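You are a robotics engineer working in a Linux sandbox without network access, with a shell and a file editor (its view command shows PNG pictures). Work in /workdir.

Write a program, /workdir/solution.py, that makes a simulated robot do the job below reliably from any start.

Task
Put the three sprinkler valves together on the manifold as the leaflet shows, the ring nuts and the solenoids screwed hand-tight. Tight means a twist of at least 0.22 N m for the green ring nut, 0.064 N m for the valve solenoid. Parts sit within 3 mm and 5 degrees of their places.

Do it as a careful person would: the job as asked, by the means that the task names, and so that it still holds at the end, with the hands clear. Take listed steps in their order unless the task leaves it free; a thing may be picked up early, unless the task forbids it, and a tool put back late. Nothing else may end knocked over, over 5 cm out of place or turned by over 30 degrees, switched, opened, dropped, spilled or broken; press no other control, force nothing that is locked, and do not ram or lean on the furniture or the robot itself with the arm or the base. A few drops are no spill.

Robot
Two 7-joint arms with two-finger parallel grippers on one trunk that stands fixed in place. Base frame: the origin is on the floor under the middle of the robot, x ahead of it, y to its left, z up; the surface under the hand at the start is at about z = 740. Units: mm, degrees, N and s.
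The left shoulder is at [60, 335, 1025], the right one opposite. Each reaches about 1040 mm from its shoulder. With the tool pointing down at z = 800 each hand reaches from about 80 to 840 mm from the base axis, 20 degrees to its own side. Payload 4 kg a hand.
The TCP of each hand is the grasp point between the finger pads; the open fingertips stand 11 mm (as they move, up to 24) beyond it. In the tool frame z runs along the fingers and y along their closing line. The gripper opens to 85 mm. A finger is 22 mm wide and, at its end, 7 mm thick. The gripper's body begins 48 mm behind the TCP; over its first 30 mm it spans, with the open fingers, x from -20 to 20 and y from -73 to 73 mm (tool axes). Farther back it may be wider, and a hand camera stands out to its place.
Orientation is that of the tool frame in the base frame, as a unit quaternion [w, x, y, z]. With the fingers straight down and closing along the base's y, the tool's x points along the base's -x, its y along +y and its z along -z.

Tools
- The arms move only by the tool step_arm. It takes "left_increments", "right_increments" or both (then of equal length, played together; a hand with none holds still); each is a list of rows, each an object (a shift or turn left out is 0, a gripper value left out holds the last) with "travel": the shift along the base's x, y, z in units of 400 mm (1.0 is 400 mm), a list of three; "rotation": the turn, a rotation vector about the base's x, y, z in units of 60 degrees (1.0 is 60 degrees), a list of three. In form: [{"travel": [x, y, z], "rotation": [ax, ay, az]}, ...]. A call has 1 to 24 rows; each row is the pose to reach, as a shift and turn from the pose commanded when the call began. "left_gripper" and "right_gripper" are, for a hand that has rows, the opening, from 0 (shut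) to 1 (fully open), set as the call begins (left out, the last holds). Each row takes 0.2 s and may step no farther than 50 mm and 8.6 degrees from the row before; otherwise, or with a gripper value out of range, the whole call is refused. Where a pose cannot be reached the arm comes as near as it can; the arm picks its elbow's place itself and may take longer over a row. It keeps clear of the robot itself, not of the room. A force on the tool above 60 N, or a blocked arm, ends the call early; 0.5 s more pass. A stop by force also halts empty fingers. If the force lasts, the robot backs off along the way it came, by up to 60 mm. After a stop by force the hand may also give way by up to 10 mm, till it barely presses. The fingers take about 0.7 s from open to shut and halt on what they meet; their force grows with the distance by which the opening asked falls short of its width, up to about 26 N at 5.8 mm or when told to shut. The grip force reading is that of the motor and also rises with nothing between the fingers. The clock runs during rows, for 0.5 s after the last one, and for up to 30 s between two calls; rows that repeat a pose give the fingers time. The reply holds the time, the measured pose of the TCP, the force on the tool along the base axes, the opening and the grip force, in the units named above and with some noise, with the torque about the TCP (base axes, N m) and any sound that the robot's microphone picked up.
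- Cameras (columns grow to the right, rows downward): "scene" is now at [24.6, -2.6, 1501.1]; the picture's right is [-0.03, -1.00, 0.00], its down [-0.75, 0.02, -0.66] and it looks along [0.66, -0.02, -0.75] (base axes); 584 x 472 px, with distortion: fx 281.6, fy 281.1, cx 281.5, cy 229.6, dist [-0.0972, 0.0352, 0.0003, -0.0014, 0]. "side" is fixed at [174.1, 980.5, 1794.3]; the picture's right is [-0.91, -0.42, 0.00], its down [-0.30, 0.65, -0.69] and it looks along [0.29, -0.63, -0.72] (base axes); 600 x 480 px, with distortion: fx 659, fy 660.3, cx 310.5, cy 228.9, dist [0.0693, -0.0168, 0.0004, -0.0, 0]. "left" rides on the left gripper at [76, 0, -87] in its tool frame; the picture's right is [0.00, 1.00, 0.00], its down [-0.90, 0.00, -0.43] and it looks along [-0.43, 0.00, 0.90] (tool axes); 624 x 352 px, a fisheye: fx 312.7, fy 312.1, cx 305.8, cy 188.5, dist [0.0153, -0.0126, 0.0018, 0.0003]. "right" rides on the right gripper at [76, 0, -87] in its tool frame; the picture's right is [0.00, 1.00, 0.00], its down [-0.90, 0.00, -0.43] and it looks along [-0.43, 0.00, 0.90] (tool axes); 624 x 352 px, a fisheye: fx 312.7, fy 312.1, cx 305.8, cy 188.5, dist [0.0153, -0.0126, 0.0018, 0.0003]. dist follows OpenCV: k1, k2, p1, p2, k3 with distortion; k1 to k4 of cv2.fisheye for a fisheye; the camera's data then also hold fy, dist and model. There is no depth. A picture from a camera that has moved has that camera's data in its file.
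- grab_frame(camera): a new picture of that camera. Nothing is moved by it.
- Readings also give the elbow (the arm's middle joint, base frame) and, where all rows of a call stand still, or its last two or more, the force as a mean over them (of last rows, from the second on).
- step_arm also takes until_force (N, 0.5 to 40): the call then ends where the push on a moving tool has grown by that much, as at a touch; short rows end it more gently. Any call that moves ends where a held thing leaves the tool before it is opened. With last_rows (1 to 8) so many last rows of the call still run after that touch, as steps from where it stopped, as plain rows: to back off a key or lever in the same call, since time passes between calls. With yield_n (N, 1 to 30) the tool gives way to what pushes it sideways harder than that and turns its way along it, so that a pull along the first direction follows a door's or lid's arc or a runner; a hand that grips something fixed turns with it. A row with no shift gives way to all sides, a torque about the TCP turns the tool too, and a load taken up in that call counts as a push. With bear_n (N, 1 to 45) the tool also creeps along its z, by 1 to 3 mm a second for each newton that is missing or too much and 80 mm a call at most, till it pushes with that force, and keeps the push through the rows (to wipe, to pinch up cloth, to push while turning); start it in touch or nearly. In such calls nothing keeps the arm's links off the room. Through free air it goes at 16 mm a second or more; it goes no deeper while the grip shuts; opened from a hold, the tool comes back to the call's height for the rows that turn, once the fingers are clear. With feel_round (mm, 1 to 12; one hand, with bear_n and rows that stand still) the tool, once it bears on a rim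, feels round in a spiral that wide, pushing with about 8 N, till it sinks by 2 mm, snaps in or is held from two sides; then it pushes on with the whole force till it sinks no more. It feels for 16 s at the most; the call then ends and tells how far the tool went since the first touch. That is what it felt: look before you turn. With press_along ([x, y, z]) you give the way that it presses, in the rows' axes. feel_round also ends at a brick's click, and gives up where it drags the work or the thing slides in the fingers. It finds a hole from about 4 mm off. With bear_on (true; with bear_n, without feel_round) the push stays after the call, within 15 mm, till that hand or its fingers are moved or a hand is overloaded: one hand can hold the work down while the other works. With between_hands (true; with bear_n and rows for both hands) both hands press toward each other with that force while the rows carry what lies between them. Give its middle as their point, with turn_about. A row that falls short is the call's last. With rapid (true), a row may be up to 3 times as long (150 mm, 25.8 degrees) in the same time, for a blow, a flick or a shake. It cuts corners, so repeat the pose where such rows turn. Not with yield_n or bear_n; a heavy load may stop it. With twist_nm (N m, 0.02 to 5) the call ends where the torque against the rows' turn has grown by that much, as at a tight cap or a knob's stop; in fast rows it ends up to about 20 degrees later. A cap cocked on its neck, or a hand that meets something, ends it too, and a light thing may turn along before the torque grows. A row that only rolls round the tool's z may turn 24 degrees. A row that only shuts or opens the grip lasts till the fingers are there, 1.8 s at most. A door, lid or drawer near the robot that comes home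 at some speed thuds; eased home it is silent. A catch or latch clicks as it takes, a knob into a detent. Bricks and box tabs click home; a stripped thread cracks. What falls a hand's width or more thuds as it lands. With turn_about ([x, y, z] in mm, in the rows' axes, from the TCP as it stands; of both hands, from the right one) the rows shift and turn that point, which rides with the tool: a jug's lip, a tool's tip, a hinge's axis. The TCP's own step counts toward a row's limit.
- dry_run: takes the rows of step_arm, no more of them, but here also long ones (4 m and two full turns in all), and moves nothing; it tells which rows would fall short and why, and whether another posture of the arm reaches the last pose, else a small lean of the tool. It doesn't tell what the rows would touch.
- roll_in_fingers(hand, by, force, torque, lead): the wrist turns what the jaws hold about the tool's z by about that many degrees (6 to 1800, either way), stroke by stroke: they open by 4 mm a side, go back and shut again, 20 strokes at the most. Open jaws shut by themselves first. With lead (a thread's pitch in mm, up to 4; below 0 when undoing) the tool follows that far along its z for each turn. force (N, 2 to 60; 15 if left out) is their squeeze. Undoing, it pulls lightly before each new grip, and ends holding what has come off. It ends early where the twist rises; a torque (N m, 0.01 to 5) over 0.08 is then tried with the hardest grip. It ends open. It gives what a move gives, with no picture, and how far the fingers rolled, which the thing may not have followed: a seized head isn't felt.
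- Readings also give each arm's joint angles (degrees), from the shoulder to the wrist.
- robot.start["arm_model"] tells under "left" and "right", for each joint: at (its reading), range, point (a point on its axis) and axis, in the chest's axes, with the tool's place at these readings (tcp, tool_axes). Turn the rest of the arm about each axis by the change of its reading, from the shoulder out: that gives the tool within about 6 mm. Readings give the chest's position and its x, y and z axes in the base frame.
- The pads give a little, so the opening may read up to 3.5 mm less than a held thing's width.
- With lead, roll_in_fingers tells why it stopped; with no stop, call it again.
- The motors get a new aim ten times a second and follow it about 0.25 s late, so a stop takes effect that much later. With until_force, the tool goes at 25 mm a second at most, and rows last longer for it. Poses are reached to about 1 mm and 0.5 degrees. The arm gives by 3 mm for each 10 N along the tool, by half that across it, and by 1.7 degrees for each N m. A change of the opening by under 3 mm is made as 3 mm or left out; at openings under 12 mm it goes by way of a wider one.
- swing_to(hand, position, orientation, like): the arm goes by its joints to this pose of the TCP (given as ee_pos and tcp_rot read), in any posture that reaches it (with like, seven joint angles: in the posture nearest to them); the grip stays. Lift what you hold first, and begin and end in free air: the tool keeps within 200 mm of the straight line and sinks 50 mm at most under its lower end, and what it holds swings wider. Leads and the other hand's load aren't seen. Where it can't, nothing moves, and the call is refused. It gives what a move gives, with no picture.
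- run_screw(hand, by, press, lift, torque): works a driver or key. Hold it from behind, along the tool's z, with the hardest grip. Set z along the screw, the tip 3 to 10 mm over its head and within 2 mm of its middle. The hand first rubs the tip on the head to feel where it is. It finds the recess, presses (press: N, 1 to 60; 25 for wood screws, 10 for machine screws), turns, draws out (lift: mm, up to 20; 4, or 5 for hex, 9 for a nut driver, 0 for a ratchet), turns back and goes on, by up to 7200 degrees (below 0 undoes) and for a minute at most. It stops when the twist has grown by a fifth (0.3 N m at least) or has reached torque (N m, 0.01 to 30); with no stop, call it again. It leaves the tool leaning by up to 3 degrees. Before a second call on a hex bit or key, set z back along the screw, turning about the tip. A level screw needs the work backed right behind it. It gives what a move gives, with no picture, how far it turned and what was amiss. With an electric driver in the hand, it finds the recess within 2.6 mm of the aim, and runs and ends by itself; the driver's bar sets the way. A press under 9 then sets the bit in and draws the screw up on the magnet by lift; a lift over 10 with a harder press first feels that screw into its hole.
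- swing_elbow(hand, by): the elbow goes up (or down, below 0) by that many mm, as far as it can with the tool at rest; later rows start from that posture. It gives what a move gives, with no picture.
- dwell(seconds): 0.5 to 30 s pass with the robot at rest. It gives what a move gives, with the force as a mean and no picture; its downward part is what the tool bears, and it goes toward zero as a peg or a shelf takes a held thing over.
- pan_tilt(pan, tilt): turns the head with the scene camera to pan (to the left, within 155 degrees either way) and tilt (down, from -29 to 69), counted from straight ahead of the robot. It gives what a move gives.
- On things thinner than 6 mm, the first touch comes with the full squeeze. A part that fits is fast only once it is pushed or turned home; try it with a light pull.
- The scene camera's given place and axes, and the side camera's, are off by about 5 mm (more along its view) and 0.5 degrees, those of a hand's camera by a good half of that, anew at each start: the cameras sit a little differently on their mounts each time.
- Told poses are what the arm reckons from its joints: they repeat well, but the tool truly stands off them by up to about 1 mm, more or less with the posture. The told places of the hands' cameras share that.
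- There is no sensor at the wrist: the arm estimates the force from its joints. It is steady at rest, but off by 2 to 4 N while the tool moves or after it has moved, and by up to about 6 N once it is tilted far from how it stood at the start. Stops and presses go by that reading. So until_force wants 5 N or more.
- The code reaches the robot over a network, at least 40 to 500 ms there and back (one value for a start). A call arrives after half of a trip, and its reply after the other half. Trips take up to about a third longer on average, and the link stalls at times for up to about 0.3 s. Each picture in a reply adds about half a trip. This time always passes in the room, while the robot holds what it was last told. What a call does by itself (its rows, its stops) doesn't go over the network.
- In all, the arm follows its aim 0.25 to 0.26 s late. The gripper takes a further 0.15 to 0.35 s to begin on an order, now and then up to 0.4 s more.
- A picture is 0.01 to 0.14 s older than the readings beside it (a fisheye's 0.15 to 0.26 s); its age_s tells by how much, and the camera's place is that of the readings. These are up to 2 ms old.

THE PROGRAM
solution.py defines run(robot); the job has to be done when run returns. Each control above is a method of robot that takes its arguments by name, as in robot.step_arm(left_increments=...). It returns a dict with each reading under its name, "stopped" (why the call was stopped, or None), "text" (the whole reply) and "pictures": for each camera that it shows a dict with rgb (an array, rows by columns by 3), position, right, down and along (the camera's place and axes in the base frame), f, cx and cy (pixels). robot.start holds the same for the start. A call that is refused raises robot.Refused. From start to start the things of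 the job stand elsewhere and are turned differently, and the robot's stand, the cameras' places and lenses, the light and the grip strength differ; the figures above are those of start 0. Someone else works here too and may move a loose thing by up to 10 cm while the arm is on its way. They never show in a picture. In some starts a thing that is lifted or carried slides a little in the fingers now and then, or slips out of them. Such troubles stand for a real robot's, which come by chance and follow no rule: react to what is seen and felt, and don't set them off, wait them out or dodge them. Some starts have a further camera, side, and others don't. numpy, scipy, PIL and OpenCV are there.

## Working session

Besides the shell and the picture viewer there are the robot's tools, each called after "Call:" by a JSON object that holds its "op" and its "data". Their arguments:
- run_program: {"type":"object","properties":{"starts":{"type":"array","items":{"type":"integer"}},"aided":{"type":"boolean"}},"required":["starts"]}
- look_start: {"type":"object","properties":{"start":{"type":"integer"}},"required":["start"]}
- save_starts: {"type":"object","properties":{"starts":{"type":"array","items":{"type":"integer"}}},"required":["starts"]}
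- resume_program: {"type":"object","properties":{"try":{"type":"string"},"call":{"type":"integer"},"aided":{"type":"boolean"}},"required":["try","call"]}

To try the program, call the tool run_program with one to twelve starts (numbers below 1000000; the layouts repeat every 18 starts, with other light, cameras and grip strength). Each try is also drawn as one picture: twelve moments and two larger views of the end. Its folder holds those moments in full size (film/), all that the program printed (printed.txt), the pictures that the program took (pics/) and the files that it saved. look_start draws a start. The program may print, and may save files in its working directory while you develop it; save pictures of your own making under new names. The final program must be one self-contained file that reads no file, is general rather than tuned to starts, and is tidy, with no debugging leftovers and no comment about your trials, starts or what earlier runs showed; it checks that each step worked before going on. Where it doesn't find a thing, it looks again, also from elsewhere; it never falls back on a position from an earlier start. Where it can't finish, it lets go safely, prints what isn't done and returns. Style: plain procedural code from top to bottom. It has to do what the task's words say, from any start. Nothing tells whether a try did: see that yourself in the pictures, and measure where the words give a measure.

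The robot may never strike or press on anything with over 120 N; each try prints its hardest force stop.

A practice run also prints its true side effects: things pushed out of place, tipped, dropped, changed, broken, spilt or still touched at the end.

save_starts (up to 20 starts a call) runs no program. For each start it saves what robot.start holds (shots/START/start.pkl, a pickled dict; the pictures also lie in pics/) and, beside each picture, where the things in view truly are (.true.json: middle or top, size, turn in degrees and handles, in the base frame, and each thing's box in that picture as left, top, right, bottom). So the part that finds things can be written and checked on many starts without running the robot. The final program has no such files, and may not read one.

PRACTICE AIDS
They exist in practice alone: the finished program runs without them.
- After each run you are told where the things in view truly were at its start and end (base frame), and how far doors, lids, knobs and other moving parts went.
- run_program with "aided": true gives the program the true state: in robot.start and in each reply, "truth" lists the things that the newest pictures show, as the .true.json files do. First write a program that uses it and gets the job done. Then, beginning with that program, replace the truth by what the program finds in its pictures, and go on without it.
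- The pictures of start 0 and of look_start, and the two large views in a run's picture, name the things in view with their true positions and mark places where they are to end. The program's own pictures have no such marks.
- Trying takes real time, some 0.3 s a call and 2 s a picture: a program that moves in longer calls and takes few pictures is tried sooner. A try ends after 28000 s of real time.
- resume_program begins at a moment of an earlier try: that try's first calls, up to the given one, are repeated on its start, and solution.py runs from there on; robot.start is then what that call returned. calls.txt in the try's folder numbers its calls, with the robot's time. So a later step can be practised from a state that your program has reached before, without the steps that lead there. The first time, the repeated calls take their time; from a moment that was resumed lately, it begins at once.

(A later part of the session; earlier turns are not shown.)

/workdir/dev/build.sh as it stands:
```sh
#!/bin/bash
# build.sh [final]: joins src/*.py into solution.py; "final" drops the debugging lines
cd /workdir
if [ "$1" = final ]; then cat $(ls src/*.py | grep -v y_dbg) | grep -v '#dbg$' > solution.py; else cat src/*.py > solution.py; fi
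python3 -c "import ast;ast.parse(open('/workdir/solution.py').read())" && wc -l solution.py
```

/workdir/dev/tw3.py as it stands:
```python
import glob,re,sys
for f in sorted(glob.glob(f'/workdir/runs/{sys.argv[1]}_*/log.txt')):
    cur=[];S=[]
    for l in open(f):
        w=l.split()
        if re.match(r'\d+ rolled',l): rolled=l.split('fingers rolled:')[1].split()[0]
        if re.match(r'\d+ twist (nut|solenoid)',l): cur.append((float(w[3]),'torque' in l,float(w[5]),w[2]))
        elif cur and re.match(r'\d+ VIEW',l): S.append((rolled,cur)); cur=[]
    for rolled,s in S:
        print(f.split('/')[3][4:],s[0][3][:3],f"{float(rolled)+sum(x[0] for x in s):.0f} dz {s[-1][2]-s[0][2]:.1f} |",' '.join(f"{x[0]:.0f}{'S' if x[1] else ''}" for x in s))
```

Call:
{"op": "run_program", "data": {"starts": [209,248,222,160,169,247,249,251,252,253], "aided": true}}

```text
start 209: the program ran to its end; ended at 1757 s after 869 calls; force stops 0; side effects: none; picture: runs/047_start209/film.png
truly, at the start (base frame, mm): sprinkler manifold middle [635.0, 76.0, 773.0], turned -90.0 degrees; valve diaphragm middle [516.0, 374.0, 753.0], turned -128.0 degrees; valve spring middle [522.0, 145.0, 749.0], turned 71.0 degrees; valve bonnet middle [497.0, -120.0, 756.0], turned 64.0 degrees; valve diaphragm middle [871.0, 364.0, 753.0], turned -5.0 degrees; valve spring middle [641.0, 284.0, 749.0], turned -156.0 degrees; valve bonnet middle [579.0, -161.0, 756.0], turned -50.0 degrees; valve diaphragm middle [595.0, 487.0, 753.0], turned 79.0 degrees; valve spring middle [763.0, 174.0, 749.0], turned 82.0 degrees; valve bonnet middle [760.0, -152.0, 756.0], turned 158.0 degrees; green ring nut middle [454.0, -210.0, 749.0], turned 19.0 degrees; valve solenoid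 middle [455.0, 368.0, 754.0], turned 12.0 degrees; green ring nut middle [495.0, -346.0, 749.0], turned 15.0 degrees; valve solenoid middle [550.0, 292.0, 754.0], turned 180.0 degrees; green ring nut middle [593.0, -269.0, 749.0], turned 72.0 degrees; valve solenoid middle [762.0, -43.0, 754.0], turned -92.0 degrees
truly, at the end (base frame, mm): sprinkler manifold middle [639.0, 77.0, 773.0], turned -91.0 degrees; valve diaphragm middle [626.0, 172.0, 800.0], turned -160.0 degrees; valve spring middle [624.0, 77.0, 808.0], turned 72.0 degrees; valve bonnet middle [626.0, 172.0, 816.0], turned 93.0 degrees; valve diaphragm middle [623.0, -18.0, 800.0], turned -52.0 degrees; valve spring middle [626.0, 172.0, 808.0], turned -179.0 degrees; valve bonnet middle [624.0, 77.0, 816.0], turned -19.0 degrees; valve diaphragm middle [624.0, 77.0, 800.0], turned 34.0 degrees; valve spring middle [623.0, -18.0, 808.0], turned 52.0 degrees; valve bonnet middle [622.0, -18.0, 816.0], turned 174.0 degrees; green ring nut middle [625.0, 172.0, 805.0], turned -124.0 degrees; valve solenoid middle [626.0, 172.0, 849.0], turned 56.0 degrees; green ring nut middle [624.0, 77.0, 805.0], turned 144.0 degrees; valve solenoid middle [624.0, 77.0, 849.0], turned 117.0 degrees; green ring nut middle [622.0, -18.0, 805.0], turned -148.0 degrees; valve solenoid middle [622.0, -18.0, 849.0], turned 110.0 degrees
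All three valves are built, and their ring nuts and solenoids are tight.

start 248: the program ran to its end; ended at 1889 s after 814 calls; force stops 0; side effects: none; picture: runs/047_start248/film.png
truly, at the start (base frame, mm): sprinkler manifold middle [651.0, 49.0, 773.0], turned -103.0 degrees; valve diaphragm middle [695.0, 346.0, 753.0], turned -115.0 degrees; valve spring middle [521.0, 283.0, 749.0], turned -173.0 degrees; valve bonnet middle [498.0, -55.0, 756.0], turned 96.0 degrees; valve diaphragm middle [760.0, 260.0, 753.0], turned 65.0 degrees; valve spring middle [603.0, 400.0, 749.0], turned -6.0 degrees; valve bonnet middle [728.0, -200.0, 756.0], turned -149.0 degrees; valve diaphragm middle [576.0, 276.0, 753.0], turned 174.0 degrees; valve spring middle [787.0, 412.0, 749.0], turned 143.0 degrees; valve bonnet middle [650.0, -168.0, 756.0], turned -35.0 degrees; green ring nut middle [541.0, -202.0, 749.0], turned -60.0 degrees; valve solenoid middle [556.0, 484.0, 754.0], turned 167.0 degrees; green ring nut middle [420.0, -47.0, 749.0], turned -96.0 degrees; valve solenoid middle [455.0, 418.0, 754.0], turned 55.0 degrees; green ring nut middle [429.0, -152.0, 749.0], turned 89.0 degrees; valve solenoid middle [401.0, 0.0, 754.0], turned 57.0 degrees
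truly, at the end (base frame, mm): sprinkler manifold middle [661.0, 60.0, 773.0], turned -106.0 degrees; valve diaphragm middle [673.0, 155.0, 800.0], turned -132.0 degrees; valve bonnet middle [673.0, 156.0, 816.0], turned 123.0 degrees; valve diaphragm middle [646.0, 64.0, 800.0], turned 51.0 degrees; valve spring middle [647.0, 64.0, 808.0], turned -51.0 degrees; valve bonnet middle [647.0, 64.0, 816.0], turned -137.0 degrees; valve diaphragm middle [620.0, -27.0, 800.0], turned 143.0 degrees; valve spring middle [620.0, -28.0, 808.0], turned 117.0 degrees; valve bonnet middle [620.0, -27.0, 816.0], turned -30.0 degrees; green ring nut middle [620.0, -27.0, 805.0], turned 117.0 degrees; valve solenoid middle [647.0, 64.0, 849.0], turned 100.0 degrees; green ring nut middle [646.0, 64.0, 805.0], turned 91.0 degrees; valve solenoid middle [673.0, 156.0, 849.0], turned 49.0 degrees; green ring nut middle [673.0, 155.0, 805.0], turned -67.0 degrees; valve solenoid middle [620.0, -27.0, 849.0], turned 48.0 degrees
All three valves are built, and their ring nuts and solenoids are tight.

start 222: the program ran to its end; ended at 1873 s after 805 calls; force stops 0; side effects: none; picture: runs/047_start222/film.png
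truly, at the start (base frame, mm): sprinkler manifold middle [607.0, 245.0, 773.0], turned 77.0 degrees; valve diaphragm middle [634.0, 593.0, 753.0], turned 66.0 degrees; valve spring middle [460.0, 600.0, 749.0], turned 164.0 degrees; valve bonnet middle [552.0, 4.0, 756.0], turned 92.0 degrees; valve diaphragm middle [457.0, 461.0, 753.0], turned -170.0 degrees; valve spring middle [725.0, 503.0, 749.0], turned -124.0 degrees; valve bonnet middle [646.0, 3.0, 756.0], turned -59.0 degrees; valve diaphragm middle [550.0, 487.0, 753.0], turned -99.0 degrees; valve spring middle [698.0, 461.0, 749.0], turned 39.0 degrees; valve bonnet middle [391.0, 77.0, 756.0], turned -54.0 degrees; green ring nut middle [472.0, -12.0, 749.0], turned -63.0 degrees; valve solenoid middle [380.0, 416.0, 754.0], turned 14.0 degrees; green ring nut middle [516.0, -179.0, 749.0], turned -22.0 degrees; valve solenoid middle [405.0, 579.0, 754.0], turned -46.0 degrees; green ring nut middle [620.0, -89.0, 749.0], turned 77.0 degrees; valve solenoid middle [351.0, 289.0, 754.0], turned 178.0 degrees
truly, at the end (base frame, mm): sprinkler manifold middle [612.0, 249.0, 773.0], turned 76.0 degrees; valve diaphragm middle [649.0, 338.0, 800.0], turned 35.0 degrees; valve spring middle [649.0, 338.0, 808.0], turned 134.0 degrees; valve bonnet middle [604.0, 153.0, 816.0], turned 106.0 degrees; valve diaphragm middle [627.0, 245.0, 800.0], turned 159.0 degrees; valve spring middle [627.0, 245.0, 808.0], turned -140.0 degrees; valve bonnet middle [627.0, 245.0, 816.0], turned -45.0 degrees; valve diaphragm middle [605.0, 153.0, 800.0], turned -129.0 degrees; valve spring middle [605.0, 153.0, 808.0], turned 10.0 degrees; valve bonnet middle [649.0, 338.0, 816.0], turned -11.0 degrees; green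 ring nut middle [627.0, 245.0, 805.0], turned 142.0 degrees; valve solenoid middle [604.0, 153.0, 849.0], turned 49.0 degrees; green ring nut middle [649.0, 338.0, 805.0], turned 137.0 degrees; valve solenoid middle [627.0, 245.0, 849.0], turned 70.0 degrees; green ring nut middle [605.0, 153.0, 805.0], turned -95.0 degrees; valve solenoid middle [649.0, 338.0, 849.0], turned -78.0 degrees
All three valves are built, and their ring nuts and solenoids are tight.

start 160: the program ran to its end; ended at 1676 s after 794 calls; force stops 0; side effects: none; picture: runs/047_start160/film.png
truly, at the start (base frame, mm): sprinkler manifold middle [480.0, 200.0, 773.0], turned -90.0 degrees; valve diaphragm middle [562.0, 472.0, 753.0], turned 108.0 degrees; valve spring middle [555.0, 554.0, 749.0], turned 15.0 degrees; valve bonnet middle [613.0, 87.0, 756.0], turned 179.0 degrees; valve diaphragm middle [408.0, 423.0, 753.0], turned 172.0 degrees; valve spring middle [595.0, 289.0, 749.0], turned 178.0 degrees; valve bonnet middle [318.0, -26.0, 756.0], turned -40.0 degrees; valve diaphragm middle [328.0, 426.0, 753.0], turned 91.0 degrees; valve spring middle [265.0, 321.0, 749.0], turned -28.0 degrees; valve bonnet middle [589.0, -129.0, 756.0], turned -142.0 degrees; green ring nut middle [359.0, -218.0, 749.0], turned -23.0 degrees; valve solenoid middle [371.0, 525.0, 754.0], turned -122.0 degrees; green ring nut middle [403.0, -38.0, 749.0], turned -69.0 degrees; valve solenoid middle [255.0, -33.0, 754.0], turned 71.0 degrees; green ring nut middle [544.0, -26.0, 749.0], turned 165.0 degrees; valve solenoid middle [356.0, 64.0, 754.0], turned 23.0 degrees
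truly, at the end (base frame, mm): sprinkler manifold middle [478.0, 198.0, 773.0], turned -90.0 degrees; valve diaphragm middle [463.0, 198.0, 800.0], turned 78.0 degrees; valve spring middle [464.0, 198.0, 808.0], turned -48.0 degrees; valve bonnet middle [463.0, 198.0, 816.0], turned 179.0 degrees; valve diaphragm middle [462.0, 293.0, 800.0], turned 157.0 degrees; valve spring middle [462.0, 293.0, 808.0], turned 179.0 degrees; valve bonnet middle [462.0, 293.0, 816.0], turned 5.0 degrees; valve diaphragm middle [464.0, 103.0, 800.0], turned 46.0 degrees; valve spring middle [464.0, 103.0, 808.0], turned -43.0 degrees; valve bonnet middle [464.0, 103.0, 816.0], turned -127.0 degrees; green ring nut middle [463.0, 103.0, 805.0], turned 170.0 degrees; valve solenoid middle [462.0, 293.0, 849.0], turned -132.0 degrees; green ring nut middle [463.0, 198.0, 805.0], turned 133.0 degrees; valve solenoid middle [464.0, 103.0, 849.0], turned 71.0 degrees; green ring nut middle [462.0, 293.0, 805.0], turned 11.0 degrees; valve solenoid middle [463.0, 198.0, 849.0], turned 65.0 degrees
All three valves are built, and their ring nuts and solenoids are tight.

start 169: the program ran to its end; ended at 1686 s after 822 calls; force stops 0; side effects: none; picture: runs/047_start169/film.png
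truly, at the start (base frame, mm): sprinkler manifold middle [414.0, 148.0, 773.0], turned -93.0 degrees; valve diaphragm middle [446.0, 471.0, 753.0], turned 151.0 degrees; valve spring middle [589.0, 362.0, 749.0], turned 105.0 degrees; valve bonnet middle [501.0, -60.0, 756.0], turned 30.0 degrees; valve diaphragm middle [300.0, 369.0, 753.0], turned 107.0 degrees; valve spring middle [366.0, 451.0, 749.0], turned 50.0 degrees; valve bonnet middle [443.0, -263.0, 756.0], turned 164.0 degrees; valve diaphragm middle [231.0, 309.0, 753.0], turned 143.0 degrees; valve spring middle [726.0, 436.0, 749.0], turned 40.0 degrees; valve bonnet middle [475.0, 344.0, 756.0], turned -2.0 degrees; green ring nut middle [273.0, -228.0, 749.0], turned 82.0 degrees; valve solenoid middle [552.0, 150.0, 754.0], turned 93.0 degrees; green ring nut middle [439.0, -163.0, 749.0], turned 11.0 degrees; valve solenoid middle [207.0, -153.0, 754.0], turned 133.0 degrees; green ring nut middle [607.0, -105.0, 749.0], turned 66.0 degrees; valve solenoid middle [268.0, 29.0, 754.0], turned 22.0 degrees
truly, at the end (base frame, mm): sprinkler manifold middle [414.0, 144.0, 773.0], turned -92.0 degrees; valve diaphragm middle [402.0, 240.0, 800.0], turned 110.0 degrees; valve bonnet middle [402.0, 240.0, 816.0], turned 59.0 degrees; valve diaphragm middle [399.0, 145.0, 800.0], turned 63.0 degrees; valve spring middle [401.0, 239.0, 808.0], turned 16.0 degrees; valve bonnet middle [396.0, 49.0, 816.0], turned -167.0 degrees; valve diaphragm middle [396.0, 50.0, 800.0], turned 113.0 degrees; valve spring middle [396.0, 50.0, 808.0], turned -5.0 degrees; valve bonnet middle [399.0, 144.0, 816.0], turned -47.0 degrees; green ring nut middle [396.0, 50.0, 805.0], turned -74.0 degrees; valve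 solenoid middle [396.0, 49.0, 849.0], turned 152.0 degrees; green ring nut middle [402.0, 240.0, 805.0], turned -147.0 degrees; valve solenoid middle [402.0, 240.0, 849.0], turned 54.0 degrees; green ring nut middle [399.0, 145.0, 805.0], turned -107.0 degrees; valve solenoid middle [399.0, 144.0, 849.0], turned 51.0 degrees; pipe elbow middle [800.0, -350.0, 764.0], turned -65.0 degrees
All three valves are built, and their ring nuts and solenoids are tight.

start 247: the program ran to its end; ended at 1562 s after 768 calls; force stops 0; side effects: none; picture: runs/047_start247/film.png
truly, at the start (base frame, mm): sprinkler manifold middle [530.0, 200.0, 773.0], turned -90.0 degrees; valve diaphragm middle [557.0, 425.0, 753.0], turned -44.0 degrees; valve spring middle [657.0, 234.0, 749.0], turned -8.0 degrees; valve bonnet middle [339.0, 59.0, 756.0], turned -162.0 degrees; valve diaphragm middle [391.0, 354.0, 753.0], turned 26.0 degrees; valve spring middle [753.0, 406.0, 749.0], turned -128.0 degrees; valve bonnet middle [601.0, -31.0, 756.0], turned -161.0 degrees; valve diaphragm middle [505.0, 584.0, 753.0], turned 91.0 degrees; valve spring middle [432.0, 429.0, 749.0], turned -160.0 degrees; valve bonnet middle [644.0, -168.0, 756.0], turned 26.0 degrees; green ring nut middle [456.0, -6.0, 749.0], turned -118.0 degrees; valve solenoid middle [426.0, 485.0, 754.0], turned -105.0 degrees; green ring nut middle [472.0, -119.0, 749.0], turned 40.0 degrees; valve solenoid middle [420.0, 174.0, 754.0], turned 95.0 degrees; green ring nut middle [358.0, -63.0, 749.0], turned 80.0 degrees; valve solenoid middle [357.0, -144.0, 754.0], turned 122.0 degrees
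truly, at the end (base frame, mm): sprinkler manifold middle [524.0, 200.0, 773.0], turned -90.0 degrees; valve diaphragm middle [509.0, 295.0, 800.0], turned -60.0 degrees; valve spring middle [509.0, 199.0, 808.0], turned -11.0 degrees; valve bonnet middle [510.0, 295.0, 816.0], turned -113.0 degrees; valve diaphragm middle [509.0, 105.0, 800.0], turned -4.0 degrees; valve spring middle [510.0, 105.0, 808.0], turned 137.0 degrees; valve bonnet middle [509.0, 200.0, 816.0], turned -148.0 degrees; valve diaphragm middle [509.0, 200.0, 800.0], turned 45.0 degrees; valve spring middle [510.0, 294.0, 808.0], turned 172.0 degrees; valve bonnet middle [510.0, 105.0, 816.0], turned 56.0 degrees; green ring nut middle [509.0, 105.0, 805.0], turned 72.0 degrees; valve solenoid middle [510.0, 295.0, 849.0], turned 117.0 degrees; green ring nut middle [509.0, 295.0, 805.0], turned -102.0 degrees; valve solenoid middle [510.0, 105.0, 849.0], turned 88.0 degrees; green ring nut middle [509.0, 200.0, 805.0], turned -78.0 degrees; valve solenoid middle [509.0, 200.0, 849.0], turned 31.0 degrees
All three valves are built, and their ring nuts and solenoids are tight.

start 249: the program ran to its end; ended at 1895 s after 897 calls; force stops 0; side effects: none; picture: runs/047_start249/film.png
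truly, at the start (base frame, mm): sprinkler manifold middle [439.0, 176.0, 773.0], turned -106.0 degrees; valve diaphragm middle [253.0, 480.0, 753.0], turned -104.0 degrees; valve spring middle [255.0, 384.0, 749.0], turned -20.0 degrees; valve bonnet middle [656.0, -161.0, 756.0], turned -127.0 degrees; valve diaphragm middle [534.0, 401.0, 753.0], turned -100.0 degrees; valve spring middle [269.0, 279.0, 749.0], turned -6.0 degrees; valve bonnet middle [289.0, -79.0, 756.0], turned -166.0 degrees; valve diaphragm middle [426.0, 453.0, 753.0], turned 179.0 degrees; valve spring middle [421.0, 543.0, 749.0], turned 113.0 degrees; valve bonnet middle [480.0, -221.0, 756.0], turned -96.0 degrees; green ring nut middle [265.0, -218.0, 749.0], turned -73.0 degrees; valve solenoid middle [227.0, 228.0, 754.0], turned 1.0 degrees; green ring nut middle [457.0, -96.0, 749.0], turned 15.0 degrees; valve solenoid middle [311.0, 484.0, 754.0], turned 120.0 degrees; green ring nut middle [577.0, -65.0, 749.0], turned -72.0 degrees; valve solenoid middle [233.0, 64.0, 754.0], turned -179.0 degrees
truly, at the end (base frame, mm): sprinkler manifold middle [440.0, 176.0, 773.0], turned -106.0 degrees; valve diaphragm middle [398.0, 89.0, 800.0], turned 178.0 degrees; valve spring middle [398.0, 89.0, 808.0], turned -103.0 degrees; valve bonnet middle [399.0, 89.0, 816.0], turned -114.0 degrees; valve diaphragm middle [452.0, 272.0, 800.0], turned -119.0 degrees; valve spring middle [425.0, 180.0, 808.0], turned -35.0 degrees; valve bonnet middle [452.0, 271.0, 816.0], turned -107.0 degrees; valve diaphragm middle [425.0, 181.0, 800.0], turned 129.0 degrees; valve spring middle [451.0, 272.0, 808.0], turned 91.0 degrees; valve bonnet middle [426.0, 180.0, 816.0], turned -8.0 degrees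; green ring nut middle [399.0, 89.0, 805.0], turned 132.0 degrees; valve solenoid middle [399.0, 89.0, 849.0], turned 48.0 degrees; green ring nut middle [452.0, 272.0, 805.0], turned -123.0 degrees; valve solenoid middle [452.0, 271.0, 849.0], turned 52.0 degrees; green ring nut middle [426.0, 181.0, 805.0], turned 116.0 degrees; valve solenoid middle [426.0, 180.0, 849.0], turned 63.0 degrees
All three valves are built, and their ring nuts and solenoids are tight.

start 251: the program ran to its end; ended at 1820 s after 726 calls; force stops 0; side effects: none; picture: runs/047_start251/film.png
truly, at the start (base frame, mm): sprinkler manifold middle [520.0, 265.0, 773.0], turned 110.0 degrees; valve diaphragm middle [400.0, 572.0, 753.0], turned 78.0 degrees; valve spring middle [288.0, 458.0, 749.0], turned -167.0 degrees; valve bonnet middle [418.0, -262.0, 756.0], turned -163.0 degrees; valve diaphragm middle [510.0, 479.0, 753.0], turned 29.0 degrees; valve spring middle [292.0, 371.0, 749.0], turned 158.0 degrees; valve bonnet middle [340.0, 48.0, 756.0], turned 67.0 degrees; valve diaphragm middle [655.0, 484.0, 753.0], turned -135.0 degrees; valve spring middle [340.0, 456.0, 749.0], turned 0.0 degrees; valve bonnet middle [571.0, 33.0, 756.0], turned -72.0 degrees; green ring nut middle [493.0, -167.0, 749.0], turned 173.0 degrees; valve solenoid middle [273.0, -59.0, 754.0], turned 19.0 degrees; green ring nut middle [461.0, 34.0, 749.0], turned 165.0 degrees; valve solenoid middle [257.0, 58.0, 754.0], turned 161.0 degrees; green ring nut middle [600.0, -79.0, 749.0], turned 4.0 degrees; valve solenoid middle [431.0, -90.0, 754.0], turned -66.0 degrees
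truly, at the end (base frame, mm): sprinkler manifold middle [520.0, 267.0, 773.0], turned 110.0 degrees; valve diaphragm middle [501.0, 361.0, 800.0], turned 48.0 degrees; valve spring middle [534.0, 271.0, 808.0], turned 126.0 degrees; valve bonnet middle [501.0, 361.0, 816.0], turned -88.0 degrees; valve diaphragm middle [567.0, 183.0, 800.0], turned -17.0 degrees; valve spring middle [501.0, 360.0, 808.0], turned 133.0 degrees; valve bonnet middle [568.0, 183.0, 816.0], turned 97.0 degrees; valve diaphragm middle [534.0, 272.0, 800.0], turned -173.0 degrees; valve spring middle [567.0, 183.0, 808.0], turned -55.0 degrees; valve bonnet middle [534.0, 272.0, 816.0], turned -66.0 degrees; green ring nut middle [501.0, 361.0, 805.0], turned 18.0 degrees; valve solenoid middle [534.0, 272.0, 849.0], turned 19.0 degrees; green ring nut middle [567.0, 183.0, 805.0], turned -8.0 degrees; valve solenoid middle [501.0, 361.0, 849.0], turned -27.0 degrees; green ring nut middle [534.0, 272.0, 805.0], turned -169.0 degrees; valve solenoid middle [568.0, 183.0, 849.0], turned -94.0 degrees
All three valves are built, and their ring nuts and solenoids are tight.

start 252: the program ran to its end; ended at 1836 s after 885 calls; force stops 0; side effects: none; picture: runs/047_start252/film.png
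truly, at the start (base frame, mm): sprinkler manifold middle [551.0, 62.0, 773.0], turned 92.0 degrees; valve diaphragm middle [514.0, 290.0, 753.0], turned -30.0 degrees; valve spring middle [590.0, 322.0, 749.0], turned -148.0 degrees; valve bonnet middle [345.0, -60.0, 756.0], turned -176.0 degrees; valve diaphragm middle [781.0, 388.0, 753.0], turned 146.0 degrees; valve spring middle [430.0, 165.0, 749.0], turned 166.0 degrees; valve bonnet middle [403.0, -154.0, 756.0], turned -100.0 degrees; valve diaphragm middle [678.0, 109.0, 753.0], turned -14.0 degrees; valve spring middle [656.0, 330.0, 749.0], turned 119.0 degrees; valve bonnet middle [587.0, -146.0, 756.0], turned 110.0 degrees; green ring nut middle [500.0, -233.0, 749.0], turned 78.0 degrees; valve solenoid middle [461.0, -151.0, 754.0], turned -124.0 degrees; green ring nut middle [413.0, -340.0, 749.0], turned 122.0 degrees; valve solenoid middle [404.0, 223.0, 754.0], turned -44.0 degrees; green ring nut middle [636.0, -281.0, 749.0], turned -90.0 degrees; valve solenoid middle [330.0, 359.0, 754.0], turned -30.0 degrees
truly, at the end (base frame, mm): sprinkler manifold middle [551.0, 62.0, 773.0], turned 91.0 degrees; valve diaphragm middle [566.0, 62.0, 800.0], turned -61.0 degrees; valve spring middle [566.0, 63.0, 808.0], turned -177.0 degrees; valve bonnet middle [568.0, -33.0, 816.0], turned -162.0 degrees; valve diaphragm middle [564.0, 157.0, 800.0], turned 131.0 degrees; valve spring middle [568.0, -34.0, 808.0], turned 145.0 degrees; valve bonnet middle [566.0, 62.0, 816.0], turned -85.0 degrees; valve diaphragm middle [568.0, -33.0, 800.0], turned -29.0 degrees; valve bonnet middle [565.0, 157.0, 816.0], turned 140.0 degrees; green ring nut middle [566.0, 62.0, 805.0], turned -169.0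 degrees; valve solenoid middle [566.0, 62.0, 849.0], turned 8.0 degrees; green ring nut middle [568.0, -33.0, 805.0], turned -21.0 degrees; valve solenoid middle [568.0, -33.0, 849.0], turned 36.0 degrees; green ring nut middle [564.0, 157.0, 805.0], turned 38.0 degrees; valve solenoid middle [565.0, 157.0, 849.0], turned -95.0 degrees; pipe elbow middle [900.0, -400.0, 764.0], turned -65.0 degrees
All three valves are built, and their ring nuts and solenoids are tight.

start 253: the program ran to its end; ended at 1656 s after 815 calls; force stops 0; side effects: none; picture: runs/047_start253/film.png
truly, at the start (base frame, mm): sprinkler manifold middle [480.0, 200.0, 773.0], turned -90.0 degrees; valve diaphragm middle [422.0, 447.0, 753.0], turned 149.0 degrees; valve spring middle [621.0, 433.0, 749.0], turned -94.0 degrees; valve bonnet middle [708.0, -20.0, 756.0], turned 65.0 degrees; valve diaphragm middle [633.0, 188.0, 753.0], turned -148.0 degrees; valve spring middle [615.0, 270.0, 749.0], turned -152.0 degrees; valve bonnet middle [328.0, -157.0, 756.0], turned -97.0 degrees; valve diaphragm middle [631.0, 338.0, 753.0], turned 20.0 degrees; valve spring middle [350.0, 586.0, 749.0], turned 122.0 degrees; valve bonnet middle [354.0, -59.0, 756.0], turned 142.0 degrees; green ring nut middle [468.0, -222.0, 749.0], turned -71.0 degrees; valve solenoid middle [329.0, 327.0, 754.0], turned -51.0 degrees; green ring nut middle [444.0, -76.0, 749.0], turned -171.0 degrees; valve solenoid middle [268.0, 276.0, 754.0], turned 148.0 degrees; green ring nut middle [546.0, -129.0, 749.0], turned -90.0 degrees; valve solenoid middle [347.0, 94.0, 754.0], turned 85.0 degrees
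truly, at the end (base frame, mm): sprinkler manifold middle [481.0, 198.0, 773.0], turned -89.0 degrees; valve diaphragm middle [465.0, 293.0, 800.0], turned 124.0 degrees; valve spring middle [466.0, 198.0, 808.0], turned -123.0 degrees; valve bonnet middle [466.0, 103.0, 816.0], turned 51.0 degrees; valve diaphragm middle [467.0, 103.0, 800.0], turned 180.0 degrees; valve spring middle [468.0, 103.0, 808.0], turned -173.0 degrees; valve bonnet middle [466.0, 198.0, 816.0], turned -49.0 degrees; valve diaphragm middle [465.0, 198.0, 800.0], turned -8.0 degrees; valve spring middle [465.0, 293.0, 808.0], turned 76.0 degrees; valve bonnet middle [465.0, 293.0, 816.0], turned -172.0 degrees; green ring nut middle [466.0, 103.0, 805.0], turned 147.0 degrees; valve solenoid middle [466.0, 198.0, 849.0], turned 86.0 degrees; green ring nut middle [465.0, 293.0, 805.0], turned 47.0 degrees; valve solenoid middle [466.0, 103.0, 849.0], turned 49.0 degrees; green ring nut middle [466.0, 198.0, 805.0], turned 99.0 degrees; valve solenoid middle [465.0, 293.0, 849.0], turned -174.0 degrees
All three valves are built, and their ring nuts and solenoids are tight.
```

```bash
cd /workdir && cp -r src dev/src_047 && python3 dev/tw3.py 047 | sort -k2,2 -k3,3n | sed -E 's/start//; s/-0S/0S/g; s/ 0S/./g; s/ 1S/,/g'; bash dev/build.sh final; cp solution.py dev/final_048.py; awk 'length>130' solution.py | wc -l; grep -c -E "dbg|truth" solution.py
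```

```text
247 nut 901 dz -5.3 | 43 43 43 43 8S....
249 nut 903 dz -4.4 | 43 43 43 43 10S....
253 nut 904 dz -0.8 | 43 43 43 43 11S....
169 nut 905 dz -1.8 | 35S 14 43 43 43 6S....
222 nut 906 dz -2.7 | 43 5S 14 43 43 34S 3S....
248 nut 906 dz -5.0 | 43 43 16S 14 8S 14 43 5S....
249 nut 906 dz -1.6 | 43 43 43 43 11S,..,
251 nut 906 dz -3.1 | 38S 15 43 43 43 4S....
209 nut 907 dz -1.9 | 43 43 43 43 13S.,..
209 nut 908 dz -2.6 | 11S 14 43 43 43 28S,,, 2S..,.
249 nut 908 dz -2.2 | 43 43 43 43 14S....
209 nut 909 dz -1.6 | 43 43 43 43 14S 2S....
248 nut 909 dz -1.9 | 27S 14 43 43 29S 14 16S....
253 nut 909 dz -2.2 | 43 43 43 43 13S 2S....
253 nut 909 dz -2.3 | 43 43 43 43 11S, 3S....
252 nut 911 dz -2.9 | 43 43 43 43 17S..,.
160 nut 912 dz -4.2 | 43 43 43 43 19S....
160 nut 913 dz -4.0 | 41S 14 43 43 43 4S 2S.,.,
222 nut 913 dz -4.2 | 43 43 8S 14 43 37S,. 2S....
251 nut 914 dz -3.8 | 43 43 20S 14 43 30S..,.
252 nut 914 dz -3.7 | 43 43 43 43 12S... 5S,...
222 nut 915 dz -6.1 | 38S 14 30S 14 43 43 12S.,..
247 nut 915 dz -8.5 | 43 43 43 44 21S....
169 nut 916 dz -6.0 | 43 43 43 43 10S 3S 2S. 2S 6S....
252 nut 916 dz -4.3 | 43 43 43 43 14S. 8S....
169 nut 917 dz -6.7 | 22S 14 43 43 44 19S, 4S. 2S 3S,,..
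247 nut 920 dz -8.3 | 43 43 43 43 27S....
251 nut 923 dz -2.3 | 43 43 43 43 29S....
160 nut 933 dz -2.8 | 43 43 43 19S 14 43 6S,,..
248 nut 936 dz -8.7 | 26S 14 43 43 43 43 2S....
209 sol 721 dz -0.6 | 43 43 19S 5S 9S........
169 sol 722 dz -0.9 | 43 15S 14 32S, 3S., 2S 5S,,......
209 sol 722 dz -0.6 | 43 43 20S, 2S 12S........
209 sol 722 dz -0.9 | 43 43 34S.,......
248 sol 722 dz -0.9 | 43 43 9S 14 11S........
252 sol 722 dz -0.8 | 43 43 34S,.......
253 sol 722 dz -0.3 | 43 43 35S........
253 sol 722 dz -0.6 | 43 43 9S 14 11S,.......
169 sol 723 dz -0.6 | 27S 14 8S 5S 14 43 10S,.......
222 sol 723 dz -1.1 | 16S 14 9S 14 30S 14 3S 14 6S,..,....
253 sol 723 dz -0.6 | 43 43 35S,.......
222 sol 724 dz -0.9 | 24S 3S 14 43 10S 14 12S,.,,,,.,
249 sol 724 dz -0.7 | 43 43 35S,.......
249 sol 724 dz -0.8 | 43 43 23S 8S 4S,..,....
160 sol 725 dz -1.0 | 43 7S 14 40S 14 3S,,,,..,,
251 sol 725 dz -0.8 | 43 43 13S 4S 14 4S,.,..,.,
252 sol 725 dz -0.5 | 43 43 11S 14 10S,.,,..,.
160 sol 726 dz -1.4 | 43 43 24S 4S 9S.,.....,
249 sol 726 dz -1.0 | 43 43 21S 13 3S,.......
169 sol 727 dz -1.5 | 43 13S 14 33S 14 4S 2S,,,.,...
252 sol 728 dz -1.0 | 6S 14 10S 14 43 16S 14 7S,.......
222 sol 730 dz -1.3 | 43 27S 15 37S., 3S,,,....,
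251 sol 730 dz -1.1 | 36S 14 43 35S........
251 sol 730 dz -1.2 | 43 22S 14 43 6S........
160 sol 731 dz -1.9 | 43 43 37S 3S 2S,.,,.,..
248 sol 731 dz -2.2 | 43 43 41S,.,.,..,
247 sol 733 dz -2.0 | 43 43 29S 4S 12S.,....,.
248 sol 733 dz -2.1 | 43 43 11S 11S 14 8S,.......
247 sol 739 dz -2.8 | 43 43 31S 3S.,.,,,. 4S,, 2S 5S....,..,
247 sol 740 dz -3.7 | 43 43 35S 2S. 6S, 7S 2S...,....
1621 solution.py
0
0
```

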